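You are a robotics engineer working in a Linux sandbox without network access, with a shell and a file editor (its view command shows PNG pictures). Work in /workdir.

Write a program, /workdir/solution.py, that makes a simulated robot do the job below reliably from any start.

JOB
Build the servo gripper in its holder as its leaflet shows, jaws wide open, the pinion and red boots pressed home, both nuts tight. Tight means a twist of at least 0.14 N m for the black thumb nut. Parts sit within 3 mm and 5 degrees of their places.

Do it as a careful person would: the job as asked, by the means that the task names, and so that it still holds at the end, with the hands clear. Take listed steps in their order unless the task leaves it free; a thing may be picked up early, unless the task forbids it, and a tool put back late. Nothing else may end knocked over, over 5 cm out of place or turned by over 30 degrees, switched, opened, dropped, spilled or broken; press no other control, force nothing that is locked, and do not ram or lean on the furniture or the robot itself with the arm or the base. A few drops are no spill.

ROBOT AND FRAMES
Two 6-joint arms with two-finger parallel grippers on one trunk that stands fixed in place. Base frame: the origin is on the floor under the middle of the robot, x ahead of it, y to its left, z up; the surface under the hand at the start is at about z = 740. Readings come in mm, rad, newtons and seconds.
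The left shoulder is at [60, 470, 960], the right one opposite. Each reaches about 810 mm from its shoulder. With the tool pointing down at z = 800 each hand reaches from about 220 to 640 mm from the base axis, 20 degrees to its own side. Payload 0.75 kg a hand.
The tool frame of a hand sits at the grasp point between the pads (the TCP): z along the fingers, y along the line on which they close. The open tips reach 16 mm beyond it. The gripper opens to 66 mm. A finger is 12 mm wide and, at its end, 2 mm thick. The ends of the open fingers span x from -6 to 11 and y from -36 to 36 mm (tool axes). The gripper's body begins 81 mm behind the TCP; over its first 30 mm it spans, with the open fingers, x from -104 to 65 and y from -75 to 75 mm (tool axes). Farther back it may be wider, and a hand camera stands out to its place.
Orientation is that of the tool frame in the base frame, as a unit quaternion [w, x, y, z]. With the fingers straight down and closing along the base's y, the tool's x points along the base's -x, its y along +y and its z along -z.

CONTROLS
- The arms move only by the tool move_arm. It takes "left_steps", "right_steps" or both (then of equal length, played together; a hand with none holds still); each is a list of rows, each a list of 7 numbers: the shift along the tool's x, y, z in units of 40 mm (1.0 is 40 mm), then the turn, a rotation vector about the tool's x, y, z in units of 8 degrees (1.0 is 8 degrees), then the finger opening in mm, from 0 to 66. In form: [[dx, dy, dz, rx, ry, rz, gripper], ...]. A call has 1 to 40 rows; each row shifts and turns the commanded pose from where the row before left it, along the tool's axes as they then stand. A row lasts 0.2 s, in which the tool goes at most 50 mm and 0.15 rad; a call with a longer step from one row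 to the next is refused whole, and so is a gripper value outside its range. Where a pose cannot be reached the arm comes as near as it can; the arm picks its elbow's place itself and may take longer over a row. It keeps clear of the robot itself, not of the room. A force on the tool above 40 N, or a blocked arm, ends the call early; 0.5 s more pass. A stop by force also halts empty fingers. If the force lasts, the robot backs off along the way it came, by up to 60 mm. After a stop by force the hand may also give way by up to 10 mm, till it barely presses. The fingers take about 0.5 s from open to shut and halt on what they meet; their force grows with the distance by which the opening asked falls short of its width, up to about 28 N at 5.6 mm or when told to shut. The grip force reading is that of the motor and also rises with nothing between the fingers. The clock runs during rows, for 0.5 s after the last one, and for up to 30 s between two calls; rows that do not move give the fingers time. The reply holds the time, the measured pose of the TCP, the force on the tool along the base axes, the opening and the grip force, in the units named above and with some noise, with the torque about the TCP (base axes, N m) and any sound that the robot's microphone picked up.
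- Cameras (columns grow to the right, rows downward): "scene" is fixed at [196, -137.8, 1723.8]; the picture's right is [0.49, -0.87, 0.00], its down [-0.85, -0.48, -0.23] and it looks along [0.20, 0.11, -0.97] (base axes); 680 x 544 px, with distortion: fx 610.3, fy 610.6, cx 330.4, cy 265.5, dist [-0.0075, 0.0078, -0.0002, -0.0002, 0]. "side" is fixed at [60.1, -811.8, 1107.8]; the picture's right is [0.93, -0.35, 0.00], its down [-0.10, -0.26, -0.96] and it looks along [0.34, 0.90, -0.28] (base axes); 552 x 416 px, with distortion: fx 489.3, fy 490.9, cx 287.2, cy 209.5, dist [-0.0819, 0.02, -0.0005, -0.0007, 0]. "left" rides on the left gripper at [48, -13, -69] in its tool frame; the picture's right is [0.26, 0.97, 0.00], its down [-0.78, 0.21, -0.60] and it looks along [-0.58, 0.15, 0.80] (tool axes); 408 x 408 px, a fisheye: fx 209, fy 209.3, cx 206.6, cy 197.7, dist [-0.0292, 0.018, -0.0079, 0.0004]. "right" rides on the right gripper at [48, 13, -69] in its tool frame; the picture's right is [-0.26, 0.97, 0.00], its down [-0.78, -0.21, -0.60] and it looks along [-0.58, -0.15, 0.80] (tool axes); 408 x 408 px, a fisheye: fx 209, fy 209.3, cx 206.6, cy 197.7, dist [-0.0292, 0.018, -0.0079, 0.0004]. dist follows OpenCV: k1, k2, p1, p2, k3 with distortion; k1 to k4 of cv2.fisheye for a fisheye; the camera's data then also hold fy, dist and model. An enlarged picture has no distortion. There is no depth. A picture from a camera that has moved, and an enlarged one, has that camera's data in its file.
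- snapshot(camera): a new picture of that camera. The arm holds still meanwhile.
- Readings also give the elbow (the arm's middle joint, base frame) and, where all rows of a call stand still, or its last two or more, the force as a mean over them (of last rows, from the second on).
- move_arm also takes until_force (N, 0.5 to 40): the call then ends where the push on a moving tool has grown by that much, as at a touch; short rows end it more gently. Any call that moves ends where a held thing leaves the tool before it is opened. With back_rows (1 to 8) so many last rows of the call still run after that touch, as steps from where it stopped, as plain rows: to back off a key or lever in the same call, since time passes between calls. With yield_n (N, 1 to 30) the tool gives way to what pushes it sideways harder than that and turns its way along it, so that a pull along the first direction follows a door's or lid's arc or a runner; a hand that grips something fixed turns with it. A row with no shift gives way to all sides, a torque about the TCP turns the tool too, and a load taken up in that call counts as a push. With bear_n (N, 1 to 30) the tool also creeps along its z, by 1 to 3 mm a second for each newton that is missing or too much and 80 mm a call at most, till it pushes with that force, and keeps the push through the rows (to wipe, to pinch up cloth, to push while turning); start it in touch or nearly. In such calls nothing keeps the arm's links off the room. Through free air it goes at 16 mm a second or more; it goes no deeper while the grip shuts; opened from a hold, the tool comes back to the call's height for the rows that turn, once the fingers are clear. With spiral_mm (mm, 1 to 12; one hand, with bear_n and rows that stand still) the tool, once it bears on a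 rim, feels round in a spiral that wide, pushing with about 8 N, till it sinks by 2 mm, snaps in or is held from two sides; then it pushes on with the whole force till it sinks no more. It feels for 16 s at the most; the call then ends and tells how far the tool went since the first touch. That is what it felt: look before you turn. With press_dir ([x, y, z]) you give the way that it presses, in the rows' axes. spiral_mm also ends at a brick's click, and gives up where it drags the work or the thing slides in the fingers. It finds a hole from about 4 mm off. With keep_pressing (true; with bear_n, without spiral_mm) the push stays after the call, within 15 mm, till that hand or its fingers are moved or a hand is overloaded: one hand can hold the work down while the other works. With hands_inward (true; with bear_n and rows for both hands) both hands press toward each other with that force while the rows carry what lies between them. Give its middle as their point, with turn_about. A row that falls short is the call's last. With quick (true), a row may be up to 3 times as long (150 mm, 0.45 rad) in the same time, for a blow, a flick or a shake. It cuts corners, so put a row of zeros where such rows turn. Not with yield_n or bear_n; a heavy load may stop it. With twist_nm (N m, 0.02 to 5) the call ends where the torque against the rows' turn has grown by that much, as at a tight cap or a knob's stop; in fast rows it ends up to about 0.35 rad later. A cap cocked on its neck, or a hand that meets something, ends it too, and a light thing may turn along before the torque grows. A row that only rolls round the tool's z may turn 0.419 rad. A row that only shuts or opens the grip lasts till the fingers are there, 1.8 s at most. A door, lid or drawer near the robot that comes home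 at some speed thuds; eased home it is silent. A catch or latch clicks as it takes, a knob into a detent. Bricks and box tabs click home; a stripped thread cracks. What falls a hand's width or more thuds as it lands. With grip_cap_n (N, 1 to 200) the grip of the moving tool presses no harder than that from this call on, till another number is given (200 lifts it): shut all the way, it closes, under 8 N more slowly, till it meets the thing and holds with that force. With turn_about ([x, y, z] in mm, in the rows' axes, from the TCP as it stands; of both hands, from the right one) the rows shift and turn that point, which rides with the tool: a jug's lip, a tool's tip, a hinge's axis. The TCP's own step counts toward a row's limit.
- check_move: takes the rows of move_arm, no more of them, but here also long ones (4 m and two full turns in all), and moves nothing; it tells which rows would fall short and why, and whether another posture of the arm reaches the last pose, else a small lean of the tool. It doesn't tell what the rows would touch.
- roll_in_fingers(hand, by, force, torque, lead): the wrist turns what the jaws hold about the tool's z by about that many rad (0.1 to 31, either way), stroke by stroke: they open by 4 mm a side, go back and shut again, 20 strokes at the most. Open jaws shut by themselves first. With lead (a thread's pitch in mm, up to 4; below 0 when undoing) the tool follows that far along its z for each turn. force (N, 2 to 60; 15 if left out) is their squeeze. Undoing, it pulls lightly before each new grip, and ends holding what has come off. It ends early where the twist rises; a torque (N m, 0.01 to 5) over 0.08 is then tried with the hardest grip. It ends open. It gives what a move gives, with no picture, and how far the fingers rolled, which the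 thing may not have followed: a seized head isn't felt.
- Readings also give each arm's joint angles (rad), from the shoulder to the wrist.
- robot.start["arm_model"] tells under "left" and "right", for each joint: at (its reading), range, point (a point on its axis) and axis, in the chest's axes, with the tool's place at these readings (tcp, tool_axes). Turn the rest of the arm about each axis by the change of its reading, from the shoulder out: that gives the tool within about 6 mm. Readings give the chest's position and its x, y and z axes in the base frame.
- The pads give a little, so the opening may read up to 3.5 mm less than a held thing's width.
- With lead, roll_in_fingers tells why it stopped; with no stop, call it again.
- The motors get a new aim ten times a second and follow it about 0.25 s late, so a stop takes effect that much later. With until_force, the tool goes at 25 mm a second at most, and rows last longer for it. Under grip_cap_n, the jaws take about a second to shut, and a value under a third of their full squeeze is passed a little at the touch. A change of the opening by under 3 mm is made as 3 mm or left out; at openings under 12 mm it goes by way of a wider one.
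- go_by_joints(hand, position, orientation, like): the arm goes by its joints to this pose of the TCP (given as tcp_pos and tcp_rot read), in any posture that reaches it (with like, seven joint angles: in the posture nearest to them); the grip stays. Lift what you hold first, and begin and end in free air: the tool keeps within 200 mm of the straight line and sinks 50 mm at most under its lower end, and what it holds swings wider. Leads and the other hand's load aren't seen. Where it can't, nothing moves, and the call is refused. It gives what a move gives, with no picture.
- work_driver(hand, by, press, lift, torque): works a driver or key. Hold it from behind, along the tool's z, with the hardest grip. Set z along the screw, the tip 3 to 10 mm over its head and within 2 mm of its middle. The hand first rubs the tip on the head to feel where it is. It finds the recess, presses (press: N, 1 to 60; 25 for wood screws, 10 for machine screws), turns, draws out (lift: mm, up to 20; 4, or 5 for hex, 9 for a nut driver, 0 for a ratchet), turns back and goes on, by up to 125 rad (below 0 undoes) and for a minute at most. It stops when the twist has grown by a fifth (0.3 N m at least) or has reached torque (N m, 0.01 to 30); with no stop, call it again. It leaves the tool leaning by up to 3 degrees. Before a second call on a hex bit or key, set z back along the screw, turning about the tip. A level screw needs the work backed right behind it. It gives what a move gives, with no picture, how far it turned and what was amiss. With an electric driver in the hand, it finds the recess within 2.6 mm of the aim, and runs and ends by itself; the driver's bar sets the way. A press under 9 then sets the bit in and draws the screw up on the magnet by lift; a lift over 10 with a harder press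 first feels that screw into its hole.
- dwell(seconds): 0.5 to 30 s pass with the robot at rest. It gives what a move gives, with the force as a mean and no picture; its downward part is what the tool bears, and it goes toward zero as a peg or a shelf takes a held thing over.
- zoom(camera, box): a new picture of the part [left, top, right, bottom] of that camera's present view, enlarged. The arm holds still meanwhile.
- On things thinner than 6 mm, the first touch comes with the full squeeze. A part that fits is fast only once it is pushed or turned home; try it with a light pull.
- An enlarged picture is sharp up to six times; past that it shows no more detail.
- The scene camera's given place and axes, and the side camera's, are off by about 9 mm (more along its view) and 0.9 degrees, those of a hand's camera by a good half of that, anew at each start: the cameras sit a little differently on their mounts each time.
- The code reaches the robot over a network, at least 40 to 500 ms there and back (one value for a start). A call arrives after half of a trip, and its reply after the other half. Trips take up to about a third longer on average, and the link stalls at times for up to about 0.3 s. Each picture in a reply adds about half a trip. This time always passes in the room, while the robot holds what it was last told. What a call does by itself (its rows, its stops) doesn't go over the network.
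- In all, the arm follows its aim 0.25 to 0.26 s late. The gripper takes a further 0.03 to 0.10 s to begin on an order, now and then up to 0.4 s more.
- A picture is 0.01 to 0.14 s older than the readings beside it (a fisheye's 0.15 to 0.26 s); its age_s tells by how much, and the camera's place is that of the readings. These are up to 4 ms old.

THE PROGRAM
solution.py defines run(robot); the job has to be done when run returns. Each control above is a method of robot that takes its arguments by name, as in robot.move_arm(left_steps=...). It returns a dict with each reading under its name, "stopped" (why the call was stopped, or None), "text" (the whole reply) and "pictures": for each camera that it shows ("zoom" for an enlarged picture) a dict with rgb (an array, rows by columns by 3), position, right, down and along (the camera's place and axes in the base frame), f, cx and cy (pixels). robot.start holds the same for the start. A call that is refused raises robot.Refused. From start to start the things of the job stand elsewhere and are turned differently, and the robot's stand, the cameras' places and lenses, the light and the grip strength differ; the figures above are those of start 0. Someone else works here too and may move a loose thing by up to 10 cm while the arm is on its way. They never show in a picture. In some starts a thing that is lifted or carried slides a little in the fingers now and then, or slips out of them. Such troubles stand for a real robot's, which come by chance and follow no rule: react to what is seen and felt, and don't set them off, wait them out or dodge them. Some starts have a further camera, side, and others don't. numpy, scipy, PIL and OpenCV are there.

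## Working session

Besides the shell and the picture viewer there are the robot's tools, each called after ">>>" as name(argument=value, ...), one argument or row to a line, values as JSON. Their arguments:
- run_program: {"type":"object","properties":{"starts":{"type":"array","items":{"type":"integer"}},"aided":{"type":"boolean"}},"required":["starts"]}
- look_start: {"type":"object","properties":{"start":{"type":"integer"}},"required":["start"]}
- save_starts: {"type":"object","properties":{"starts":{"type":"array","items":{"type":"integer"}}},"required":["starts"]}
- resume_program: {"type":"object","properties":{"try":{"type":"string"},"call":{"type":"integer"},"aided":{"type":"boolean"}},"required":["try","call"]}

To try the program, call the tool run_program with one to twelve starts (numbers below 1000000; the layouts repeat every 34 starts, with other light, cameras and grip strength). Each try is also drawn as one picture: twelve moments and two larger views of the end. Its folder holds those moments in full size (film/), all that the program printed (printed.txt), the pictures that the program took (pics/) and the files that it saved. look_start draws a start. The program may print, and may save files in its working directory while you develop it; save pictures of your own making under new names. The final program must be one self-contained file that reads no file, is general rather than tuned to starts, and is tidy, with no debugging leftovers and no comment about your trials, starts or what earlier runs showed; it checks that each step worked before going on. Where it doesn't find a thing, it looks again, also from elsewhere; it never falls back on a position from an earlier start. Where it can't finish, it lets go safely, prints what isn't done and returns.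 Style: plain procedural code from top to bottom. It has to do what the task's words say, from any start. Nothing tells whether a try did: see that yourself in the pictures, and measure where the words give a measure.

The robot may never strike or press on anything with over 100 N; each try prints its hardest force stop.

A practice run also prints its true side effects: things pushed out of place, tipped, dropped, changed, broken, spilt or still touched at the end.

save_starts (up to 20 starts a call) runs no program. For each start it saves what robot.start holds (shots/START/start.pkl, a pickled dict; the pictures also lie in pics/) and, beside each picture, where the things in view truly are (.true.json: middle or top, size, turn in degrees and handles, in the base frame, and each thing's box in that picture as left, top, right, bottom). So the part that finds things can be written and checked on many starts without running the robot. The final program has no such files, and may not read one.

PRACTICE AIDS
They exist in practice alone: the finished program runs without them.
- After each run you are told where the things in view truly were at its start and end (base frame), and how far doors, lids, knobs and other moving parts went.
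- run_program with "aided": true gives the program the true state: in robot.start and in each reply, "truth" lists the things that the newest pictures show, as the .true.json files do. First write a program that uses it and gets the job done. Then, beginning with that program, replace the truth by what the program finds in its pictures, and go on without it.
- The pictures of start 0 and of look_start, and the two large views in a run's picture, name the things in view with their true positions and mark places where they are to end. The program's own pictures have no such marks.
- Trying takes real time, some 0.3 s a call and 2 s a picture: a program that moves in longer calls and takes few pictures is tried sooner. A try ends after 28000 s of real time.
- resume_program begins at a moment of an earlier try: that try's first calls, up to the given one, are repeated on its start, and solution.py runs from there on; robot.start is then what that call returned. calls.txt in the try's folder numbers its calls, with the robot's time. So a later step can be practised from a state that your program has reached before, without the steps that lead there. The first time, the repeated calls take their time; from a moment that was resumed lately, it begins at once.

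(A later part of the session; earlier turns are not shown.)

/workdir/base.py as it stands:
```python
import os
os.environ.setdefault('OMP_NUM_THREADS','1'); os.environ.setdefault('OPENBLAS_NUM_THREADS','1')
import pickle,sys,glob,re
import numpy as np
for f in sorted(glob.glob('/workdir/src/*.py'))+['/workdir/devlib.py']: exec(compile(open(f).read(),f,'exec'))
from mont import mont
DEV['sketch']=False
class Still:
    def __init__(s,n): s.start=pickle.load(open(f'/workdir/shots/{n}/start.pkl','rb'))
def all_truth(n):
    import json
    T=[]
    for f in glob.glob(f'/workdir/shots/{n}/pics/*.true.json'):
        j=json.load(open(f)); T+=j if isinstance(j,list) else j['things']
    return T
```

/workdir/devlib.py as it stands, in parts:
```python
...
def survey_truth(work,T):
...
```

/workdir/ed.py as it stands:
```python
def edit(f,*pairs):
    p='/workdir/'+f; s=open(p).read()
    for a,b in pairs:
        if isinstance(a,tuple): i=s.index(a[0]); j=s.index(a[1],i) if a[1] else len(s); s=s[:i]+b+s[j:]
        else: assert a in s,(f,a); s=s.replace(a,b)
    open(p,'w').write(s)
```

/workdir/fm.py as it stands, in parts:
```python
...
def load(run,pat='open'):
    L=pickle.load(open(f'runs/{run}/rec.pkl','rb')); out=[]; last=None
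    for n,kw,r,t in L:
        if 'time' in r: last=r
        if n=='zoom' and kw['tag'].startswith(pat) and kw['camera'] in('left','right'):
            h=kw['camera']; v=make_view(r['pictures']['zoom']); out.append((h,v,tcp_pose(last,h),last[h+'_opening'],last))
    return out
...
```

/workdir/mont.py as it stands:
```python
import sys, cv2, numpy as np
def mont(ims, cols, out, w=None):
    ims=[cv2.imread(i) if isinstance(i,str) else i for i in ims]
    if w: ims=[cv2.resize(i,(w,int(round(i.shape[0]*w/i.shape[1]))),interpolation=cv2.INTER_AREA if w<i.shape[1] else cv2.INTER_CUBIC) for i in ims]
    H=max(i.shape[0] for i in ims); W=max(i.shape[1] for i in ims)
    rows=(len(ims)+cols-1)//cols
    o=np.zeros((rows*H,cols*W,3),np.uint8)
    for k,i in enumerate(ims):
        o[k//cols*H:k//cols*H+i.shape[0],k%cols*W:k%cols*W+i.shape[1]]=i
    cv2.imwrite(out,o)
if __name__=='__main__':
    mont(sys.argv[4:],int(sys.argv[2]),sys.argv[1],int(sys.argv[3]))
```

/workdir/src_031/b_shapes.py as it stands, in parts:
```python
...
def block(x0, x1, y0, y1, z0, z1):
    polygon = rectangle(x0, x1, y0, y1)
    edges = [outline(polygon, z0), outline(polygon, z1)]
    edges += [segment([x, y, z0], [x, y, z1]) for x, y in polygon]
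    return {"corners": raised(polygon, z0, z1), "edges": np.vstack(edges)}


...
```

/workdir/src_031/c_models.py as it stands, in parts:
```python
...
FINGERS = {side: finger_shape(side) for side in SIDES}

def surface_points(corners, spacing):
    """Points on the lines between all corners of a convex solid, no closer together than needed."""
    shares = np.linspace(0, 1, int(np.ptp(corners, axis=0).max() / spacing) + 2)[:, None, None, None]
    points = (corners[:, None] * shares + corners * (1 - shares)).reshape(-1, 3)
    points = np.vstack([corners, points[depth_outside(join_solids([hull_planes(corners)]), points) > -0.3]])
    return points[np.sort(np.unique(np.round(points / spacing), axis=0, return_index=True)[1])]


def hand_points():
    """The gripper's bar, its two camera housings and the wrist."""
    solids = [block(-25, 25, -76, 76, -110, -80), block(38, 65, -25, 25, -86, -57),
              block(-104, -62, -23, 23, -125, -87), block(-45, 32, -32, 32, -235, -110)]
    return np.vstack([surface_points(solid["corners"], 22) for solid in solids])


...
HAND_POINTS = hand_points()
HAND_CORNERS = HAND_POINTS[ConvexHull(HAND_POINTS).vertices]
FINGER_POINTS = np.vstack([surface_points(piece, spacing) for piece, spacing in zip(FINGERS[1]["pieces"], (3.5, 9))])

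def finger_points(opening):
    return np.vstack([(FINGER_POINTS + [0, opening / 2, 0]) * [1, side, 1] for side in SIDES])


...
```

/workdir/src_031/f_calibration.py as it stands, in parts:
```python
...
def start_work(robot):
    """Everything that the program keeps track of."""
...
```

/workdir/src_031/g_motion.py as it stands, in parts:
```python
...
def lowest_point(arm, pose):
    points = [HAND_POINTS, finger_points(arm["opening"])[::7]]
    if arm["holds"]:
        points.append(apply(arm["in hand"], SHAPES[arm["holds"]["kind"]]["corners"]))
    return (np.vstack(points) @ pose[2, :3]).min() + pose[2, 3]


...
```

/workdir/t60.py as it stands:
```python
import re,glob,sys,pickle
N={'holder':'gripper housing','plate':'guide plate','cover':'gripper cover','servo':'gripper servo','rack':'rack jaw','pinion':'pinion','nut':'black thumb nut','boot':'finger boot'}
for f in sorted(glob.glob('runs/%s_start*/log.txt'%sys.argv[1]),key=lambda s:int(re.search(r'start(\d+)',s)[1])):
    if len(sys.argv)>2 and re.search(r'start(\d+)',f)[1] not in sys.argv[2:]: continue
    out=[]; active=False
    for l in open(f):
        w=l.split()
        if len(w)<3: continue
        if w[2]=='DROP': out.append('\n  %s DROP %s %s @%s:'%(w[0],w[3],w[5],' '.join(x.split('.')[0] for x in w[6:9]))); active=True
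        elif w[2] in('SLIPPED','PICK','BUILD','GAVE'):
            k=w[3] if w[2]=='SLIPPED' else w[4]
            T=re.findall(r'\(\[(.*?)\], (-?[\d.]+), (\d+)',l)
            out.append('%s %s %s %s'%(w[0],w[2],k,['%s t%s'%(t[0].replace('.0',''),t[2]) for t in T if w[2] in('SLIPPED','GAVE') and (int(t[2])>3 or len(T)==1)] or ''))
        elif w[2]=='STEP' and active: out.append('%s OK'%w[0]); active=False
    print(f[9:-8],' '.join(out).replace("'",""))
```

```bash
cd /workdir; cat src/k_steps.py
```

```text
# ---------------------------------------------------------------------------
# Building in
# ---------------------------------------------------------------------------

JAW_OPEN, BOOT_HEIGHT = 39.6, 29.6

# The leaflet's steps in their order, with each part's seat in the housing's frame.
STEPS = [("servo", shift(10, 0, 7.7)), ("plate", shift(0, 0, 45)), ("pinion", shift(0, 0, 45.5)),
         ("rack", shift(JAW_OPEN, 0, 49)), ("rack", turn_z(np.pi) @ shift(JAW_OPEN, 0, 49)), ("cover", shift(0, 0, 57)),
         ("nut", shift(0, STUD_Y, 65)), ("nut", shift(0, -STUD_Y, 65)),
         ("boot", shift(JAW_OPEN, 0, 49 + BOOT_HEIGHT)), ("boot", turn_z(np.pi) @ shift(JAW_OPEN, 0, 49 + BOOT_HEIGHT))]

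# For each kind: how high over its seat it first touches, how far it has to sink from there to be in,
# and how high it may stand once it is let go.
ENTRY = {"servo": 25.5, "plate": 28, "pinion": 4.5, "rack": 9, "cover": 16, "nut": 8, "boot": 20.5}
ENTERED = {kind: 4.2 for kind in ENTRY} | {"pinion": 2.6}
STANDS_HIGH = {kind: 2.8 for kind in ENTRY} | {"pinion": 4.5, "nut": 9.5, "boot": 14}

# For each kind: how truly it has to be aimed in mm, and how far from its middle that still counts.
FITS = {"servo": (0.3, 20), "plate": (0.25, 33), "pinion": (0.25, 12), "rack": (0.3, 35), "cover": (0.25, 33),
        "nut": (0.25, 0), "boot": (0.5, 10)}
OFFSETS = [(0, 0), (0, 0), (0.8, 0), (-0.8, 0), (0, 0.8), (0, -0.8), (1.1, 1.1), (-1.1, -1.1), (1.1, -1.1), (-1.1, 1.1)]


def over_seat(work, arm, seat, height):
    return carrying_to(arm, lifted(holder_pose(work) @ seat, height))


def seat_miss(work, arm, seat):
    """How the held part lies against its seat, along the holder's axes."""
    pose = inverse(holder_pose(work)) @ true_tool(work, arm) @ arm["in hand"]
    return np.concatenate([pose[:3, 3] - seat[:3, 3], to_six(pose @ inverse(seat))[3:]])


def look_at_built(work, camera, part, heights=(0,)):
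    """How a part that was built in lies against its seat, along the seat's axes, or None if it is not seen there."""
    kind, pose = part["kind"], holder_pose(work) @ part["seat"]
    slides = 12 if kind in ("rack", "boot") else 2
    view = take_view(work, camera, swept(apply(pose, SHAPES[kind]["corners"]), heights), 6 + slides)
    to_camera = inverse(true_camera(work, view))
    screens = hand_screens(work, view) + placed(to_camera @ holder_pose(work), built_bodies(work, but=part))
    pivot = to_camera @ pose
    starts = [about(pivot, shift(along, 0, height)) for height in heights for along in ((0, -6, 6) if slides > 2 else (0,))]
    fit = locate(view, [(SHAPES[kind], pivot)], pivot, spread([slides, 1.0, 1.5 + max(heights)], 2), screens, starts, 4)
    note("built", kind, camera, "found %.2f n %d" % (fit["found"], fit["count"]), six(from_six(fit["six"])))  #D
    sketch(view, "built", [(SHAPES[kind], fit["motion"] @ pivot)], screens)  #D
    return fit["six"] if fit["found"] > EDGES_NEEDED[kind] and fit["count"] > 20 else None


def look_at_seated(work, camera, part):
    """Like look_at_built, for a part that may still stand high."""
    look_at_housing(work, camera)
    return look_at_built(work, camera, part, np.arange(0, STANDS_HIGH[part["kind"]], 3.5))


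def is_seated(kind, off):
    """Whether a part that lies so far off its seat is in it, if not yet pressed or screwed home or slid open."""
    if off is None:
        return False
    along = 14 if kind in ("rack", "boot") else 2.8
    turned = abs(off[5]) if SYMMETRY[kind] <= 2 else 0
    return (abs(off[0]) < along and abs(off[1]) < 2.8 and -4 < off[2] < STANDS_HIGH[kind]
            and max(np.hypot(*off[3:5]), turned) < (9 if kind in ("nut", "boot") else 4.5) * DEG)


def confirm_seated(work, arm, part):
    """Like look_at_seated. Where the first view has the part off its seat, two more views have their say."""
    offs = [look_at_seated(work, arm["hand"], part)]
    for swing in () if is_seated(part["kind"], offs[0]) else (35, -35):
        camera = go_and_look(work, (holder_pose(work) @ part["seat"])[:3, 3], swing, 100)
        offs.append(look_at_seated(work, camera, part) if camera else None)
    seen = [off for off in offs if off is not None]
    return np.median(seen, axis=0) if len(seen) > len(offs) / 2 else None


def jaw_parts(work, seat):
    """The rack and the boot that are built in on the seat's side."""
    return [part for part in work["parts"] if part["state"] == "built" and part["kind"] in ("rack", "boot")
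            and part["seat"][0, 3] * seat[0, 3] > 0]


def jaw_place(work, camera, seat):
    """Look how far out the jaw on the seat's side has slid, and keep that in mind. Gives how far, or None."""
    parts = sorted(jaw_parts(work, seat), key=lambda part: part["kind"])
    off = look_at_built(work, camera, parts[0])
    if not is_seated(parts[0]["kind"], off):
        return None
    place = min(abs((parts[0]["seat"] @ from_six(off))[0, 3]), JAW_OPEN + 1.2)
    for part in parts:
        part["seat"] = shift(np.sign(seat[0, 3]) * place - part["seat"][0, 3], 0, 0) @ part["seat"]
    return place


def find_jaw(work, seat):
    """Like jaw_place, from the scene camera and else from a hand."""
    make_room(work)
    look_at_housing(work, "scene")
    place = jaw_place(work, "scene", seat)
    for swing in (0, 40, -40):
        camera = go_and_look(work, (holder_pose(work) @ seat)[:3, 3], swing, 100) if place is None else None
        if camera:
            look_at_housing(work, camera)
            place = jaw_place(work, camera, seat)
    return place


def seat_now(work, kind, seat):
    """A boot's seat goes with its rack."""
    if kind != "boot":
        return seat
    return shift(jaw_parts(work, seat)[0]["seat"][0, 3] - seat[0, 3], 0, 0) @ seat


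def look_again(work, arm, seat, mm, degrees):
    """Look at the held part and at where it is to go. Tells whether it is still held so that it can go there."""
    seen = look_in_hand(work, arm, mm, degrees)
    look_at_housing(work, arm["hand"])
    return seen and hold_for(work, arm, holder_pose(work) @ seat)[0] < 29


def bring_over(work, arm, seat):
    """Bring the held part close over its seat. Gives the seat, turned as the hand needs it, or None if it can't go in."""
    kind, (cost, pose) = arm["holds"]["kind"], hold_for(work, arm, holder_pose(work) @ seat)
    if cost > 29:
        return None
    angles = stroke_range(work, arm, lifted(pose, 5), arm["grasp"], 3.0) if kind == "nut" else []
    seat = inverse(holder_pose(work)) @ pose @ turn_z(angles[len(angles) // 4] if len(angles) else 0)
    travel(work, arm, over_seat(work, arm, seat, ENTRY[kind] + 22))
    if not look_again(work, arm, seat, 2.5, 4):
        return None
    if kind == "boot":
        jaw_place(work, arm["hand"], seat)
        seat = seat_now(work, kind, seat)
    sink(work, arm, over_seat(work, arm, seat, ENTRY[kind]), (11,), arm["in hand"][:3, 3])
    return seat if look_again(work, arm, seat, 0.6, 1) else None


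def peck(work, arm, seat, offset):
    """One try to get the held part started in its seat, so far off the seat's axis. Tells whether it went in."""
    kind, point = arm["holds"]["kind"], arm["in hand"][:3, 3]
    pose = over_seat(work, arm, shift(*offset, 0) @ seat, ENTRY[kind])
    take_aim(work, arm, pose, point, *FITS[kind])
    arm["bound"] = True
    for depth in (3.5, 6.0, None):
        if depth:
            swing_by(work, arm, miss(work, arm, pose, point)[0][2] - depth, point)
        else:
            rub(work, arm, pose, point, FITS[kind][1])
        note("peck", offset, depth, six(from_six(seat_miss(work, arm, lifted(seat, ENTRY[kind])))), arm["force"].round())  #D
        if miss(work, arm, pose, point)[0][2] > ENTERED[kind]:
            return True
    return kind == "nut"


def slide_down(work, arm, seat):
    """Lower a part that has gone in for as far as it slides. Gives its height over the seat."""
    kind, point = arm["holds"]["kind"], arm["in hand"][:3, 3]
    height, stalls = seat_miss(work, arm, seat)[2], 0
    while height > 0.3 and stalls < 3:
        before = height
        nudge(work, arm, over_seat(work, arm, seat, max(height - 6, -3.5)), point)
        height = seat_miss(work, arm, seat)[2]
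        note("slid", six(from_six(seat_miss(work, arm, seat))), arm["force"].round())  #D
        if before - height < 1.5 and height < (6 if kind == "boot" else 2.5):
            break
        if before - height < 1.5:
            rub(work, arm, over_seat(work, arm, seat, 0), point, FITS[kind][1], 4.0)
            height, stalls = seat_miss(work, arm, seat)[2], stalls + 1
            note("rubbed", six(from_six(seat_miss(work, arm, seat))), arm["force"].round())  #D
    return height


def draw_out(work, arm, seat):
    """Lift the held part clear of its seat again."""
    kind, point = arm["holds"]["kind"], arm["in hand"][:3, 3]
    ease_off(work, arm)
    for up in np.arange(seat_miss(work, arm, seat)[2] + 6, ENTRY[kind], 6):
        nudge(work, arm, over_seat(work, arm, seat, up), point)
    swing_by(work, arm, ENTRY[kind] + 5 - seat_miss(work, arm, seat)[2], point)
    arm["bound"] = False


def lower_in(work, arm, seat):
    """Get the held part into its seat. Tells whether it went down far enough."""
    kind = arm["holds"]["kind"]
    for offset in OFFSETS:
        sink(work, arm, over_seat(work, arm, seat, ENTRY[kind]), (5,), arm["in hand"][:3, 3])
        entered = peck(work, arm, seat, offset)
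        housing_touched(work)
        peek(work, "peck")  #D
        if entered:
            look_again(work, arm, seat, 0.6, 1.5)
            if kind == "nut":
                entered = np.hypot(*seat_miss(work, arm, seat)[:2]) < 3
            else:
                entered = slide_down(work, arm, seat) < STANDS_HIGH[kind]
        if entered:
            return True
        draw_out(work, arm, seat)
        if not look_again(work, arm, seat, 1.0, 3):
            break
    return False


def press_till_snap(work, arm, point, forces, least):
    """Press harder and harder till a snap has been heard, and with so many newtons at least."""
    for newtons in forces:
        if newtons > least and "snap" in work["heard"] or press_down(work, arm, newtons, point):
            break
        note("pressed", newtons, apply(inverse(holder_pose(work)) @ true_tool(work, arm), point).round(1), arm["force"], repr(work["heard"]))  #D


def push_outward(work, arm, tool, seat):
    """Slide the jaw that the fingers hold against its end stop. The tool's pose is that for a jaw at JAW_OPEN."""
    for beyond in (1.5, 3.5):
        nudge(work, arm, shift(holder_pose(work)[:3, 0] * np.sign(seat[0, 3]) * beyond) @ tool)
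        note("opened out", apply(inverse(holder_pose(work)), -miss(work, arm, tool)[0] + holder_pose(work)[:3, 3]).round(1), arm["force"].round())  #D


def wide_open(seat):
    """The seat of a rack or a boot with its jaw wide open."""
    return shift(np.sign(seat[0, 3]) * JAW_OPEN - seat[0, 3], 0, 0) @ seat


def build_in(work, arm, seat):
    """Put the held part into its seat and let go of it. If it does not go in, the hand keeps it."""
    part = arm["holds"]
    kind, seat = part["kind"], bring_over(work, arm, seat)
    work["heard"] = ""
    if seat is None or not lower_in(work, arm, seat @ shift(-1.2 * (kind == "rack"), 0, 0)):
        return
    if kind in ("pinion", "boot"):
        press_till_snap(work, arm, arm["in hand"][:3, 3], (8, 12, 16) if kind == "pinion" else (7,), 16)
        ease_off(work, arm)
    if kind in ("rack", "boot"):
        seat = wide_open(seat)
        push_outward(work, arm, over_seat(work, arm, seat, seat_miss(work, arm, seat)[2] - 1), seat)
    if kind == "nut":
        start_thread(work, arm, seat)
    let_go(work, arm, max(arm["width"], arm["grasp"]["width"] - 1))
    snapped = "snap" in work["heard"]
    part.update(state="built", seat=seat, pose=holder_pose(work) @ seat, snapped=snapped, home=snapped and kind == "pinion")
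    peek(work, "let go")  #D
    if not is_seated(kind, confirm_seated(work, arm, part)):
        lose(part)


def push_home(work, part):
    """Press a part that stands on its seat home with the shut fingertips. Tells whether it is home."""
    pose = holder_pose(work) @ part["seat"]
    top, own = pose @ shift(0, 0, SHAPES[part["kind"]]["high"][2]), (SHAPES[part["kind"]], lifted(pose, -2))
    grasps = grasps_in(np.eye(4), [(0, 0, 0, heading, 0, 0) for heading in range(0, 360, 20)], np.arange(0, 51, 10))
    choices = [(posture_cost(arm, top @ grasp["pose"]) + 3 * grasp["cost"], arm, grasp) for arm in work["arms"].values() for grasp in grasps]
    choices.sort(key=lambda choice: choice[0])
    _, arm, grasp = min(choices[:40], key=lambda choice: choice[0] + crowding_cost(
        work, obstacles(work, but=part), own, top @ choice[2]["pose"], 0))
    make_room(work, arm)
    travel(work, arm, lifted(top @ grasp["pose"], 38), 0)
    off = look_at_seated(work, arm["hand"], part)
    off = np.zeros(6) if off is None else off
    tool = holder_pose(work) @ part["seat"] @ shift(off[0], 0, SHAPES[part["kind"]]["high"][2]) @ grasp["pose"]
    height, work["heard"] = max(off[2], 0), "snap" if part["snapped"] else ""
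    sink(work, arm, tool, (height + 14, height + 5))
    arm["bound"] = True
    sink(work, arm, tool, np.arange(height, -3, -3))
    press_till_snap(work, arm, TIP, (10, 15, 20, 24, 28, 31), 20)
    height = -miss(work, arm, tool)[0][2]
    peek(work, "pushed")  #D
    ease_off(work, arm)
    arm["bound"] = False
    housing_touched(work)
    glide(work, arm, within_reach(arm, lifted(tool, 35)), 8.0)
    note("pushed", height, repr(work["heard"]), truth(part["kind"]))  #D
    part["snapped"] = "snap" in work["heard"]
    return height < (3.0 if part["snapped"] else 0.8)


def open_jaw(work, part):
    """Take a jaw by its post or its boot and slide it wide open."""
    holds = list(itertools.product(work["arms"].values(), GRASPS[part["kind"]]))
    costs = hold_costs(work, part, holder_pose(work) @ part["seat"], APPROACH_GAP - 1, ("build",)) + [grasp["cost"] for _, grasp in holds]
    if costs.min() == np.inf:
        return
    arm, grasp = holds[np.argmin(costs)]
    pose = best_hold(work, arm, part["kind"], holder_pose(work) @ part["seat"], grasp, obstacles(work, but=part), APPROACH_GAP - 1)[1]
    in_seat = inverse(holder_pose(work) @ part["seat"]) @ pose @ grasp["pose"]
    make_room(work, arm)
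    travel(work, arm, lifted(pose @ grasp["pose"], LOOK_HEIGHT), min(grasp["width"] + 2 * APPROACH_GAP, WIDE_OPEN))
    look_at_housing(work, arm["hand"])
    jaw_place(work, arm["hand"], part["seat"])
    if settle(work, arm, holder_pose(work) @ part["seat"] @ in_seat, (24, 14, 5, 0)):
        arm["bound"] = True
        grip(work, arm, part["kind"])
        push_outward(work, arm, holder_pose(work) @ wide_open(part["seat"]) @ in_seat, part["seat"])
        housing_touched(work)
    let_go(work, arm, grasp["width"])


def keep_open(work, part):
    """See to it that a jaw is wide open. Tells whether it is."""
    for tries_left in (2, 1, 0):
        place = find_jaw(work, part["seat"])
        note("jaw", place, truth("rack"), truth("holder"))  #D
        if place is None or place > JAW_OPEN - (0.8 if tries_left == 2 else 1.5):
            return place is not None
        if tries_left:
            open_jaw(work, part)
    return False
```

```bash
cd /workdir; cat t42.py; cat > t63.py <<'E'
from base import *
from scipy.spatial import cKDTree
def sp(corners, gap):
    weights = np.array([(a, b, 30 - a - b) for a in range(31) for b in range(31 - a)]) / 30
    triangles, points = corners[ConvexHull(corners).simplices], list(corners)
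    for shares in (weights[weights.min(axis=1) == 0], weights):
        surface = (shares @ triangles).reshape(-1, 3)
        gaps = np.linalg.norm(surface[:, None] - points, axis=2).min(axis=1)
        while gaps.max() > gap:
            points.append(surface[np.argmax(gaps)])
            gaps = np.minimum(gaps, np.linalg.norm(surface - points[-1], axis=1))
    return np.array(points)
for piece,s,g in zip(FINGERS[1]['pieces'],(3.5,9),(2.5,5)):
    D=sp(piece,1.0); P=surface_points(piece,s); d=cKDTree(P).query(D)[0]; print(len(P),d.max(),np.percentile(d,90),[len(sp(piece,g*k)) for k in(1,1.2,1.5)])
for b,g in zip([block(-25, 25, -76, 76, -110, -80), block(38, 65, -25, 25, -86, -57), block(-104, -62, -23, 23, -125, -87), block(-45, 32, -32, 32, -235, -110)],(7,7,10,18)): print(len(sp(b['corners'],g)))
E
python3 t63.py
```

```text
from t33 import *
DEV['log']=open('/dev/null','w')
import t33
def truth_of(n):
    T=all_truth(n)
    for f in sorted(glob.glob(f'/workdir/runs/*_start{n}/rec.pkl')):
        for c in pickle.load(open(f,'rb'))[:45]:
            T+= c[2].get('truth',[])
    return T
t33.all_truth=truth_of
def setup2(n):
    work=setup(n); P=[]
    for p in work['parts']:
        if not any(q['kind']==p['kind'] and np.linalg.norm(q['pose'][:3,3]-p['pose'][:3,3])<12 for q in P): P.append(p)
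    work['parts']=P; return work
if __name__=='__main__':
  for n,k,xy in((6,'boot',(583,14)),(5,'nut',(577,54)),(7,'rack',(646,-14))):
    work=setup2(n); print(n,[(p['kind'],middle_of(p['kind'],p['pose'])[:2].round()) for p in work['parts']])
    hard=min((p for p in work['parts'] if p['kind']==k),key=lambda p:np.hypot(*(middle_of(k,p['pose'])[:2]-xy)))
    out=[]
    for kind,seat in STEPS:
        out.append('%s %.1f'%(kind,hold_costs(work,hard,hard['pose'],APPROACH_GAP,('build','move','askew')).min()))
        c=[p for p in work['parts'] if p['kind']==kind and p['state']=='loose' and p is not hard]
        if not c: work['parts'].append(dict(kind=kind,state='built',seat=seat)); continue
        c[0].update(state='built',seat=seat)
    print(out)
117 9.361221209566372 5.090990596909978 [266, 175, 120]
136 9.895256427866974 6.079851407587153 [221, 155, 103]
295
87
61
81
```

```bash
cd /workdir; cat t33.py | head -40; ls shots | tr '\n' ' '; (time python3 t52.py 0 1) 2>&1 | tail -8
```

```text
from base import *
import time
W=pickle.load(open('/workdir/runs/026_start14/state_51.pkl','rb'))
def setup(n):
    T=all_truth(n)
    work=start_work(Still(n)); survey_truth(work,T)
    d=work['estimate'][:2]-W['estimate'][:2]
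    work['mat room']=cv2.warpAffine(W['mat room'],np.float32([[1,0,d[1]/2],[0,1,d[0]/2]]),W['mat room'].shape[::-1])
    work['fixtures']=[(s,shift(*d,0)@p) for s,p in W['fixtures']]
    return work
if __name__=='__main__':
  DEV['log']=open('/dev/null','w')
  for n in map(int,sys.argv[1:]):
    work=setup(n); out=[]; t0=time.time()
    for kind,seat in STEPS:
        c=[p for p in work['parts'] if p['kind']==kind and p['state']=='loose']
        if not c: work['parts'].append(dict(kind=kind,state='built',seat=seat)); out.append(kind+':-'); continue
        s=kind+':'
        for it in range(5):
            P=[(plan(work,p,holder_pose(work)@seat),p) for p in c]; P=[x for x in P if x[0]]
            if not P: s+='NONE'; p=c[0]; break
            r,p=min(P,key=lambda x:x[0][0]); s+='%s%.0f%s'%(r[1]['hand'][0].upper(),r[0],r[2]['use'][0] if r[2]['use']!='build' else '')
            if r[3] is None: break
            p['pose']=r[3]; s+='>'
        out.append(s); p.update(state='built',seat=seat)
    print(n,work['estimate'][:2],' '.join(out),'%.0fs'%(time.time()-t0),flush=True)
0 1 10 11 12 13 14 15 16 17 18 19 2 3 4 5 6 7 8 9 0 [485. -55.] EARLY-rac:R5m> EARLY-rac:R6m> ser:R5 pla:L3 pin:R0 rac:R0 rac:R0 cov:R1 nut:R0 nut:R5 boo:R4 boo:R7m> boo:R2 152s
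1 [485.  -5.] ser:R4 pla:L1 pin:R0 rac:L2 rac:R7m> rac:L0 cov:R6> cov:R2 nut:R1 nut:R0 boo:L8m> boo:L3 boo:R9a> boo:R2 31s

real	3m4.158s
user	3m3.471s
sys	0m0.169s
```

```bash
cd /workdir; python3 - <<'E'
from ed import edit
edit('t42.py',("        for c in pickle.load(open(f,'rb'))[:45]:\n","        C=pickle.load(open(f,'rb'))[:45]\n        for c in C if C[0][2]['time']<.5 else []:\n"))
edit('t33.py',("    work=start_work(Still(n)); survey_truth(work,T)","    work=start_work(Still(n)); work.setdefault('shunned',[]); survey_truth(work,T)"))
E
(python3 t52.py $(seq 0 19) > /tmp/plan_old.txt 2>&1 &) ; sleep 8
python3 - <<'E'
from ed import edit
edit('src/c_models.py',(('def surface_points(corners, spacing):','def hand_points():'),'''def surface_points(corners, gap):
    """Points on a convex solid, its corners and edges first, so that each spot on it has one within the gap."""
    weights = np.array([(a, b, 30 - a - b) for a in range(31) for b in range(31 - a)]) / 30
    triangles, points = corners[ConvexHull(corners).simplices], list(corners)
    for shares in (weights[weights.min(axis=1) == 0], weights):
        surface = (shares @ triangles).reshape(-1, 3)
        gaps = np.linalg.norm(surface[:, None] - points, axis=2).min(axis=1)
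        while gaps.max() > gap:
            points.append(surface[np.argmax(gaps)])
            gaps = np.minimum(gaps, np.linalg.norm(surface - points[-1], axis=1))
    return np.array(points)


'''),
('return np.vstack([surface_points(solid["corners"], 22) for solid in solids])','return np.vstack([surface_points(solid["corners"], gap) for solid, gap in zip(solids, (7, 7, 10, 18))])'),
('surface_points(piece, spacing) for piece, spacing in zip(FINGERS[1]["pieces"], (3.5, 9))','surface_points(piece, gap) for piece, gap in zip(FINGERS[1]["pieces"], (3, 6))'))
edit('src/g_motion.py',('points = [HAND_POINTS, finger_points(arm["opening"])[::7]]','points = [HAND_CORNERS, finger_points(arm["opening"])]'))
E
sed -n 95,125p src/c_models.py; timeout 560 python3 t52.py $(seq 0 19) > /tmp/plan_new.txt 2>&1; cat /tmp/plan_old.txt /tmp/plan_new.txt | sort -n -s -k1,1
```

```text
          "boot": boot_shape()}
FINGERS = {side: finger_shape(side) for side in SIDES}


def surface_points(corners, gap):
    """Points on a convex solid, its corners and edges first, so that each spot on it has one within the gap."""
    weights = np.array([(a, b, 30 - a - b) for a in range(31) for b in range(31 - a)]) / 30
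    triangles, points = corners[ConvexHull(corners).simplices], list(corners)
    for shares in (weights[weights.min(axis=1) == 0], weights):
        surface = (shares @ triangles).reshape(-1, 3)
        gaps = np.linalg.norm(surface[:, None] - points, axis=2).min(axis=1)
        while gaps.max() > gap:
            points.append(surface[np.argmax(gaps)])
            gaps = np.minimum(gaps, np.linalg.norm(surface - points[-1], axis=1))
    return np.array(points)


def hand_points():
    """The gripper's bar, its two camera housings and the wrist."""
    solids = [block(-25, 25, -76, 76, -110, -80), block(38, 65, -25, 25, -86, -57),
              block(-104, -62, -23, 23, -125, -87), block(-45, 32, -32, 32, -235, -110)]
    return np.vstack([surface_points(solid["corners"], gap) for solid, gap in zip(solids, (7, 7, 10, 18))])


TIP = np.array([4.2, 0.0, 15.0])
HAND_POINTS = hand_points()
HAND_CORNERS = HAND_POINTS[ConvexHull(HAND_POINTS).vertices]
FINGER_POINTS = np.vstack([surface_points(piece, gap) for piece, gap in zip(FINGERS[1]["pieces"], (3, 6))])


def finger_points(opening):
0 [485. -55.] ser:R4 pla:L3 pin:R0 rac:R0 rac:R0 cov:R1 nut:R0 nut:R5 boo:R4 boo:R7m> boo:R2 23s
0 [485. -55.] EARLY-nut:R7> ser:R4 pla:L3 pin:R0 rac:R0 rac:R0 cov:R1 nut:R0 nut:R0 boo:R4 boo:R7m> boo:L3 34s
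1 [485.  -5.] ser:R4 pla:L1 pin:R0 rac:L2 rac:R7m> rac:L0 cov:R6> cov:R2 nut:R1 nut:R0 boo:L8m> boo:L3 boo:R9a> boo:R2 24s
1 [485.  -5.] ser:R4 pla:L1 pin:R0 rac:L2 rac:R7m> rac:L0 cov:R6> cov:R2 nut:R1 nut:R0 boo:L8m> boo:L3 boo:R9a> boo:R3 34s
2 [485.  -5.] ser:R3 pla:L1 pin:R0 rac:L2 rac:L1 cov:R2 nut:R1 nut:R0 boo:R2 boo:L7m> boo:L2 27s
2 [485.  -5.] ser:R3 pla:L1 pin:R0 rac:L2 rac:L1 cov:R2 nut:R1 nut:R0 boo:R2 boo:L7m> boo:L2 36s
3 [535.  95.] ser:L3 pla:R11> pla:L1 pin:L0 rac:L1 rac:R4> rac:L0 cov:L1 nut:L0 nut:L0 boo:L2 boo:L6 19s
3 [535.  95.] ser:L3 pla:R11> pla:L1 pin:L0 rac:L1 rac:R4> rac:L0 cov:L1 nut:L0 nut:L0 boo:L2 boo:L6 27s
4 [535.  -5.] ser:R4 pla:L4 pin:R1 rac:R1 rac:L5> rac:L1 cov:R7> cov:R3 nut:R2 nut:R4 boo:R2 boo:L3 19s
4 [535.  -5.] ser:R4 pla:L4 pin:R1 rac:R1 rac:L5> rac:L1 cov:R7> cov:R3 nut:R2 nut:R5 boo:R2 boo:L3 25s
5 [485. 145.] EARLY-nut:L7> ser:L3 pla:L1 pin:L0 rac:L0 rac:L0 cov:L1 nut:L0 nut:L0 boo:L3 boo:L3 19s
5 [485. 145.] EARLY-nut:L7> ser:L3 pla:L1 pin:L0 rac:L0 rac:L0 cov:L1 nut:L0 nut:L0 boo:L3 boo:L4 24s
6 [485.  -5.] EARLY-boo:L18a> ser:R3 pla:L2 pin:R0 rac:R0 rac:R1 cov:L3 nut:R1 nut:L0 boo:L4 boo:R8m> boo:L3 24s
6 [485.  -5.] EARLY-boo:L18a> ser:R3 pla:L2 pin:R0 rac:R0 rac:R1 cov:L3 nut:R1 nut:L0 boo:L5 boo:R8m> boo:L2 32s
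7 [535. -55.] EARLY-rac:R11a> ser:R2 pla:R4 pin:R0 rac:R0 rac:L4 cov:R1 nut:R1 nut:R0 boo:R3 boo:R4 14s
7 [535. -55.] EARLY-rac:R11a> ser:R2 pla:R4 pin:R0 rac:R0 rac:L4 cov:R1 nut:R1 nut:R0 boo:R3 boo:R5 20s
8 [485.  45.] ser:L3 pla:L1 pin:R1 rac:L1 rac:L0 cov:R5 nut:L0 nut:L0 boo:R3 boo:L3 22s
8 [485.  45.] ser:L3 pla:L1 pin:R1 rac:L1 rac:L0 cov:R5 nut:L0 nut:L0 boo:R3 boo:L3 30s
9 [485. -55.] ser:R6> ser:R2 pla:L3 pin:R0 rac:R0 rac:R0 cov:R3 nut:R0 nut:R0 boo:L4 boo:L6 20s
9 [485. -55.] ser:R6> ser:R2 pla:L3 pin:R0 rac:R0 rac:R0 cov:R3 nut:R0 nut:R0 boo:L4 boo:L6 26s
10 [485.  45.] ser:R7> ser:L2 pla:L1 pin:L0 rac:L1 rac:L0 cov:L5 nut:L0 nut:R2 boo:L2 boo:R3 20s
10 [485.  45.] EARLY-cov:L9> ser:R7> ser:L2 pla:L1 pin:L0 rac:L1 rac:L0 cov:L1 nut:L0 nut:R2 boo:L2 boo:R3 27s
11 [485.  45.] ser:R6 pla:L1 pin:R1 rac:L1 rac:L0 cov:L3 nut:L0 nut:L0 boo:R2 boo:L8m> boo:L2 18s
11 [485.  45.] ser:R6 pla:L1 pin:R1 rac:L1 rac:L0 cov:L3 nut:L0 nut:L0 boo:R2 boo:L8m> boo:L2 24s
12 [485. -55.] EARLY-nut:R9> ser:R2 pla:L5 pin:R0 rac:R0 rac:L1 cov:R3 nut:R0 nut:R0 boo:R3 boo:R7m> boo:R2 21s
12 [485. -55.] EARLY-nut:R16> ser:R2 pla:L5 pin:R0 rac:R0 rac:L1 cov:R3 nut:R0 nut:R0 boo:R3 boo:R8m> boo:L2 27s
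13 [485. -55.] ser:R2 pla:L3 pin:R0 rac:R0 rac:L1 cov:R6> cov:R1 nut:R0 nut:R1 boo:R3 boo:R4 17s
13 [485. -55.] ser:R2 pla:L3 pin:R0 rac:R0 rac:L1 cov:R6> cov:R1 nut:R0 nut:R2 boo:R3 boo:R4 24s
14 [485.  95.] ser:L2 pla:L1 pin:R3 rac:L0 rac:L0 cov:L2 nut:L0 nut:L0 boo:L3 boo:R9a> boo:L3 14s
14 [485.  95.] ser:L2 pla:L1 pin:R4 rac:L0 rac:L0 cov:L2 nut:L0 nut:L0 boo:L3 boo:R9a> boo:L3 22s
15 [485. -55.] ser:L8> ser:R2 pla:R1 pin:R0 rac:R0 rac:R1 cov:R1 nut:R0 nut:L1 boo:R2 boo:R2 15s
15 [485. -55.] ser:L8> ser:R2 pla:R1 pin:R0 rac:R0 rac:R1 cov:R1 nut:R1 nut:L1 boo:R2 boo:R3 23s
16 [535. -55.] ser:L7> ser:R2 pla:R2 pin:R1 rac:R0 rac:L4 cov:R5 nut:R1 nut:L2 boo:R3 boo:R5 15s
16 [535. -55.] ser:L7> ser:R2 pla:R2 pin:R1 rac:R0 rac:L4 cov:R6 nut:R1 nut:L2 boo:R3 boo:R6 23s
17 [485.  45.] ser:R7 pla:L1 pin:L0 rac:L1 rac:L0 cov:L1 nut:L1 nut:R1 boo:L2 boo:R7m> boo:L2 22s
17 [485.  45.] ser:R7 pla:L1 pin:L0 rac:L1 rac:L0 cov:L2 nut:L1 nut:R2 boo:L2 boo:R7m> boo:L2 30s
18 [535. -55.] ser:R3 pla:L7 pin:R0 rac:R0 rac:R3 cov:R2 nut:R1 nut:R1 boo:R3 boo:R7m> boo:R2 16s
18 [535. -55.] ser:R3 pla:L7 pin:R0 rac:R0 rac:R3 cov:R2 nut:R1 nut:R2 boo:R3 boo:R7m> boo:R3 23s
19 [585.  -5.] ser:R11> ser:R7 pla:L7 pin:R4 rac:R5 rac:L7> rac:L3 cov:R9> cov:R5 nut:R4 nut:L2 boo:R7 boo:R9m> boo:L4 17s
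19 [585.  -5.] ser:R11> ser:R7 pla:L7 pin:R4 rac:R5 rac:L7> rac:L3 cov:R9> cov:R5 nut:R5 nut:L2 boo:R7 boo:R9m> boo:L4 23s
```

```bash
cd /workdir; awk '$1>=50 && $1<=100' runs/031_start12/log.txt | grep -v "refine\|SURVEY\|candid\|examine" | cut -c1-210 | head -50
```

```text
56 90 cross boot 2 [('3.62', array([367.6, -105.6, 748.3, 81.7, -59.5, 82.6])), ('3.15', array([374.8, -128.1, 748.5, -56.5, -77.2, -55.8])), ('2.75', array([361.7, -118.3, 744.9, -122.2, -20.1, -121.4]))] [([5
62 103 cross boot 2 [('3.92', array([561.2, -270.2, 750. , -83.2, -59.4, -83.2])), ('3.33', array([568.2, -250.5, 749.8, 55.5, -77.6, 55.3])), ('2.70', array([579.7, -262.8, 743.9, -15.1, -89.2, -14. ]))] [([57
62 103 fixtures 648.0 [array([211., 60.])]
62 103 later plate (74, 133) 0.0
62 103 later cover (42, -112) 0.6
62 103 later nut (85, 16) inf
62 103 plan nut part 9.9 seat 0.0 direct 110.9 best 15.3 right build at [0. 0. 11.] z [0.64 0. -0.77] x [-0.77 0. -0.64] (1, array([260. , -30. , 739.6, 0. , 0. , 0. ]))
64 110 part nut True [1.3 0.2 0. 0. 0. -0. ]
64 110 PICK FAILED nut [([569.0, -37.0, 748.0], -123.0, 0, [740.0, 756.0]), ([397.0, -43.0, 748.0], -88.0, 0, [740.0, 756.0])]
68 116 fixtures 648.0 [array([211., 60.])]
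68 116 later plate (74, 133) 0.0
68 116 later cover (41, -113) 0.7
68 116 later nut (86, 16) inf
68 116 plan nut part 10.6 seat 0.0 direct 112.4 best 17.9 right build at [0. 0. 11.] z [0.64 0. -0.77] x [0.77 0. 0.64] (1, array([275. , 30. , 739.2, 0. , 0. , 0. ]))
69 125 TRAVEL SHORT None (array([1.73, 4.44, 16.33]), array([0.02, -0.02, 0. ]))
70 125 part nut True [-0.3 0.8 0. 0. 0. 0. ]
72 128 sink 14 [1.8 0.9 2.5] [-4. -3. 4.]
73 129 sink 5 [1.5 0.8 1.9] [-13. -8. 5.]
74 130 sink 0 [0.8 -0.3 2. ] [-16. -10. 5.]
75 130 settle [-0.7 1.2 3.9] [2. 1. -7.]
76 131 settle [-1. -1.5 -3.6] [14. 8. -7.]
77 132 settle [1.5 0.6 -0.8] [-17. -10. 4.]
78 132 part nut True [-0.2 -0.2 0. 0. 0. -0. ]
79 134 gripped 20.5 21.4 [([568.0, -37.0, 748.0], -122.0, 0, [740.0, 756.0]), ([397.0, -43.0, 748.0], -88.0, 0, [740.0, 756.0])]
79 134 slip [-0.9 0.3 1. 0.1 0. 0.1]
81 135 in hand found 0.35 n 73 [0.7 -0.2 0.4 -0.3 3.7 -0.2]
83 140 DROP nut share 0.80 [338.6 26.5 857.1 -92.8 -115.1 -32.4]
84 141 TEXT heard: thud
85 143 SLIPPED nut 0.0 [([379.0, 3.0, 750.0], 13.0, 53, [735.0, 766.0]), ([397.0, -43.0, 748.0], -88.0, 0, [740.0, 756.0])]
92 156 TRAVEL SHORT None (array([0.19, 3.59, 12.62]), array([0.03, -0.01, 0. ]))
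95 160 cross nut 2 [('2.90', array([375.8, 6.4, 743.9, 37.4, 50.8, -84.7])), ('2.79', array([375.8, 5.7, 751.1, 54.1, 131.2, -36.6])), ('2.77', array([375.8, 5.5, 751.2, 83.2, 110.9, -23.2]))] [([379.0, 3.0, 75
95 160 fixtures 648.0 [array([210., 60.])]
95 160 later plate (74, 133) 0.0
95 160 later cover (41, -113) 0.7
95 160 plan servo part 0.0 seat 2.1 direct 2.1 best 2.1 right build at [0. 0. 31.] z [0. 0.17 -0.98] x [-0. 0.98 0.17] None
97 167 part servo True [1. -1.2 0. 0. 0. 1.4]
99 170 sink 14 [-0.8 -0.2 -0.4] [1. 2. 4.]
100 171 sink 5 [0.3 0.8 -0.2] [-1. -0. 3.]
```

```bash
cd /workdir; python3 t60.py 031 | cut -c1-900; awk '$1>=480 && $1<=512' runs/031_start3/log.txt | grep -v "refine\|SURVEY\|later\|fixtures" | cut -c1-250 | head -40
```

```text
start0 
  169 DROP pinion 0.01 @[394 -152 863: 171 SLIPPED pinion [386, -103, 750 t115] 183 PICK pinion  265 OK 271 PICK rack  467 PICK nut  484 PICK nut  502 PICK nut  518 PICK nut  534 PICK nut  551 PICK nut  567 PICK nut  584 PICK nut  585 GAVE nut 
start1 
  75 DROP servo 0.81 @[471 -29 876: 77 SLIPPED servo [474, -30, 794 t0] 124 OK 
  140 DROP plate 0.81 @[494 52 852: 142 SLIPPED plate [483, 100, 748 t2] 163 SLIPPED plate [479, 125, 746 t0] 221 OK 
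  237 DROP pinion 0.36 @[466 -93 861: 239 SLIPPED pinion [461, -109, 752 t0] 298 OK 
  372 DROP rack 0.47 @[435 50 903: 374 SLIPPED rack  449 OK 
  463 DROP cover 0.64 @[414 -94 875: 465 SLIPPED cover [426, -98, 744 t0] 520 OK 
  535 DROP nut 0.28 @[338 -88 877: 537 SLIPPED nut [450, -187, 748 t180] 584 OK 
  678 DROP boot 0.39 @[318 -20 881: 680 SLIPPED boot [596, -90, 749 t90, 318, -17, 749 t90] 758 OK 
  778 DROP boot 0.34 @[472 -65 893: 780 SLIPPED boot [529, -258, 752 t90] 853 GAVE boot [529, -258, 752 t90] 853 OK
start2 
  76 DROP servo 0.25 @[392 -36 874: 78 SLIPPED servo [401, -41, 761 t0] 128 OK 
  191 DROP pinion 0.51 @[426 -109 858: 193 SLIPPED pinion [466, -141, 750 t115] 271 OK 
  348 DROP rack 0.05 @[273 180 903: 350 SLIPPED rack [707, 693, 6 t90] 468 GAVE rack [707, 693, 6 t90]
start3 
  72 DROP servo 0.20 @[402 76 876: 74 SLIPPED servo [405, 72, 761 t0] 140 OK 
  234 DROP pinion 0.08 @[333 -31 866: 236 SLIPPED pinion [298, -147, 750 t115] 411 OK 
  426 DROP rack 0.41 @[544 149 876: 428 SLIPPED rack [529, 110, 802 t96] 
  452 DROP rack 0.62 @[480 4 874: 454 SLIPPED rack [529, 110, 802 t96, 382, 2, 746 t90] 500 OK 503 PICK rack  505 PICK rack  507 PICK rack  509 PICK rack  511 PICK rack  513 PICK rack  515 PICK rack  517 PICK rack  517 GAVE rack [382, 2, 746 t90]
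start5 
  200 DROP pinion 0.05 @[396 -34 867: 202 SLIPPED pinion [393, -5, 750 t115] 279 OK 
  296 DROP rack 0.35 @[428 112 868: 298 SLIPPED rack [100, 58, 171 t90] 
  328 DROP rack 0.04 @[311 155 867: 330 SLIPPED rack [100, 58, 171 t90] 380 OK 413 PICK rack  416 PICK rack  418 PICK rack  420 PICK rack  422 PICK rack  424 PICK rack  424 GAVE rack [100, 58, 171 t90]
start8 
  74 DROP servo 0.84 @[462 30 878: 76 SLIPPED servo [409, -133, 750 t90] 149 SLIPPED servo [321, 284, 143 t165] 225 PICK servo  253 GAVE servo [367, 62, 10 t90]
start9 
  203 DROP pinion 0.66 @[419 -18 864: 205 SLIPPED pinion [689, 219, 15 t113] 326 GAVE pinion [709, 219, 10 t115] 326 OK 
  604 DROP nut 0.37 @[334 -39 879: 606 SLIPPED nut [-457, -1047, 11 t90] 648 PICK nut  723 PICK nut  749 PICK nut  860 PICK nut  861 GAVE nut [-2032, -1459, 11 t90] 861 OK 
  920 DROP boot 0.06 @[357 -39 879: 922 SLIPPED boot [142, 135, 57 t90, 337, 51, 749 t90] 
  974 DROP boot 0.71 @[403 -77 896: 976 SLIPPED boot [142, 135, 57 t90, 422, -68, 751 t90] 1138 OK 1427 GAVE boot [142, 135, 57 t90]
start10 
  143 DROP plate 0.70 @[468 102 867: 145 SLIPPED plate [451, 134, 755 t13] 203 OK 
  223 DROP pinion 0.44 @[354 59 860: 225 SLIPPED pinion [367, 68, 754 t38] 282 OK 
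  298 DROP rack 0.59 @[409 48 868: 300 SLIPPED rack  368 OK 
  617 DROP boot 0.49 @[489 -25 888: 619 SLIPPED boot [304, 192, 749 t90, 456, -112, 749 t90] 689 OK
start12 64 PICK nut  
  83 DROP nut 0.80 @[338 26 857: 85 SLIPPED nut [379, 3, 750 t53] 
  107 DROP servo 0.15 @[332 -222 874: 109 SLIPPED servo [342, -187, 750 t90] 189 OK 
  257 DROP pinion 0.57 @[502 -143 862: 259 SLIPPED pinion [482, -144, 752 t90] 341 OK 
  357 DROP rack 0.76 @[446 -82 869: 359 SLIPPED rack [369, -28, 749 t106] 448 OK 468 PICK rack  515 PICK rack  532 PICK rack  560 GAVE rack [369, -28, 749 t106]
start16 
  74 DROP servo 0.37 @[383 -13 878: 76 SLIPPED servo [369, 8, 750 t90] 186 OK 
  203 DROP plate 0.30 @[428 -137 856: 205 SLIPPED plate [381, -135, 756 t14] 274 OK 
  291 DROP pinion 0.02 @[641 -164 863: 293 SLIPPED pinion [645, -155, 750 t115] 305 PICK pinion  316 PICK pinion  473 GAVE pinion [319, -87, 752 t90] 473 OK 
  583 DROP cover 0.68 @[427 -181 879: 585 SLIPPED cover [425, -175, 744 t0] 639 OK 
  655 DROP nut 0.59 @[521 -19 883: 657 SLIPPED nut [386, -42, 751 t90] 
  681 DROP nut 0.59 @[559 8 880: 683 SLIPPED nut [386, -42, 751 t90, 556, 54, 748 t180] 705 BUILD nut  802 BUILD nut  823 BUILD nut  884 BUILD nut  917 BUILD nut  931 GAVE nut [334, 2, 751 t90, 567, -47, 818 t148] 931 OK 1110 BUILD boot  1148 PICK boot  1181 BUILD boot 
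start17 
  116 DROP plate 0.47 @[389 50 853: 118 SLIPPED plate [371, 46, 746 t0] 169 OK 
  188 DROP pinion 0.18 @[373 -24 866: 190 SLIPPED pinion [374, -51, 750 t115] 265 OK 
  280 DROP rack 0.36 @[416 67 865: 282 SLIPPED rack  358 OK 362 PICK rack  
  492 DROP nut 0.22 @[445 -40 883: 494 SLIPPED nut [463, -31, 748 t180] 541 OK 566 BUILD nut  629 BUILD nut  760 BUILD nut  770 PICK nut  792 SLIPPED nut [257, 45, 751 t90] 
  889 DROP boot 0.85 @[489 39 896: 891 SLIPPED boot [471, -74, 749 t90, 429, -136, 749 t90] 963 OK
start19 247 PICK rack 
480 697 sink 11 [0.1 -0.6 0.4] [-1. 2. 3.]
481 697 in hand found 0.64 n 207 [-0.1 0.1 0. -0. -0. 0.1]
483 698 sink 5 [-0.8 1.1 -1.2] [2. -2. 4.]
483 698  aim [0.22 -0.07] [-0.1 0.3 0.1] h 6.2
484 700 peck (0, 0) 3.5 [-1.2 -0.9 -4.7 -0.3 0.9 -0.1] [-2. 3. 3.]
486 700 in hand found 0.67 n 197 [0. 0. -0. -0.1 0. -0. ]
488 701 slid [-1. -0.2 0. -0.1 1. 0. ] [-9. 10. 7.]
489 702 opened out [-0.7 0.7 1. ] [-10. 9. 7.]
490 703 opened out [0.7 0.6 1.2] [-9. 10. 4.]
492 705 opened [-0.8 -0.1 -1.6] [1. -1. -1.]
497 708 built rack left found 0.51 n 81 [0.1 0.2 -0.6 0.1 0.1 0.2]
500 715 built rack scene found 0.67 n 233 [0.4 -0.4 0.8 -0.1 0. 0.2]
500 715 jaw 39.99586868544916 [([542.0, 80.0, 814.0], -90.0, 0, [789.0, 839.0]), ([382.0, 2.0, 746.0], -28.0, 90, [721.0, 770.0])] []
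500 715 STEP rack [([542.0, 80.0, 814.0], -90.0, 0, [789.0, 839.0]), ([382.0, 2.0, 746.0], -28.0, 90, [721.0, 770.0])] []
500 715 CHECKPOINT done rack cpu 126
503 715 part rack True [-0.3 -0.6 0. 0. 0. -0. ]
503 715 plan rack part 0.0 seat 0.2 direct inf best 9.7 right build at [0. 0. 41.] z [-0. -0.91 -0.42] x [-0. 0.42 -0.91] (1, array([310.3, 52.7, 740.7, 0. , 0. , -150. ]))
503 715 PICK FAILED rack [([542.0, 80.0, 814.0], -90.0, 0, [789.0, 839.0]), ([382.0, 2.0, 746.0], -28.0, 90, [721.0, 770.0])]
505 715 plan rack part 0.0 seat 0.2 direct inf best 10.9 right build at [0. 0. 41.] z [-0. -0.91 -0.42] x [-0. 0.42 -0.91] (1, array([310.3, 52.7, 740.7, 0. , 0. , -150. ]))
505 715 PICK FAILED rack [([542.0, 80.0, 814.0], -90.0, 0, [789.0, 839.0]), ([382.0, 2.0, 746.0], -28.0, 90, [721.0, 770.0])]
507 715 plan rack part 0.0 seat 0.2 direct inf best 11.5 right build at [0. 0. 41.] z [-0. -0.82 -0.57] x [-0. -0.57 0.82] (1, array([310.3, 52.7, 740.8, 0. , 0. , -150. ]))
507 715 PICK FAILED rack [([542.0, 80.0, 814.0], -90.0, 0, [789.0, 839.0]), ([382.0, 2.0, 746.0], -28.0, 90, [721.0, 770.0])]
509 715 plan rack part 0.0 seat 0.2 direct inf best 12.2 right build at [0. 0. 41.] z [-0. -0.91 -0.42] x [-0. 0.42 -0.91] (1, array([310.3, 52.7, 740.8, 0. , 0. , -150. ]))
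509 715 PICK FAILED rack [([542.0, 80.0, 814.0], -90.0, 0, [789.0, 839.0]), ([382.0, 2.0, 746.0], -28.0, 90, [721.0, 770.0])]
511 715 plan rack part 0.0 seat 0.2 direct inf best 12.8 right build at [0. 0. 41.] z [-0. -0.82 -0.57] x [-0. -0.57 0.82] (1, array([310.3, 52.7, 740.8, 0. , 0. , -150. ]))
511 715 PICK FAILED rack [([542.0, 80.0, 814.0], -90.0, 0, [789.0, 839.0]), ([382.0, 2.0, 746.0], -28.0, 90, [721.0, 770.0])]
```

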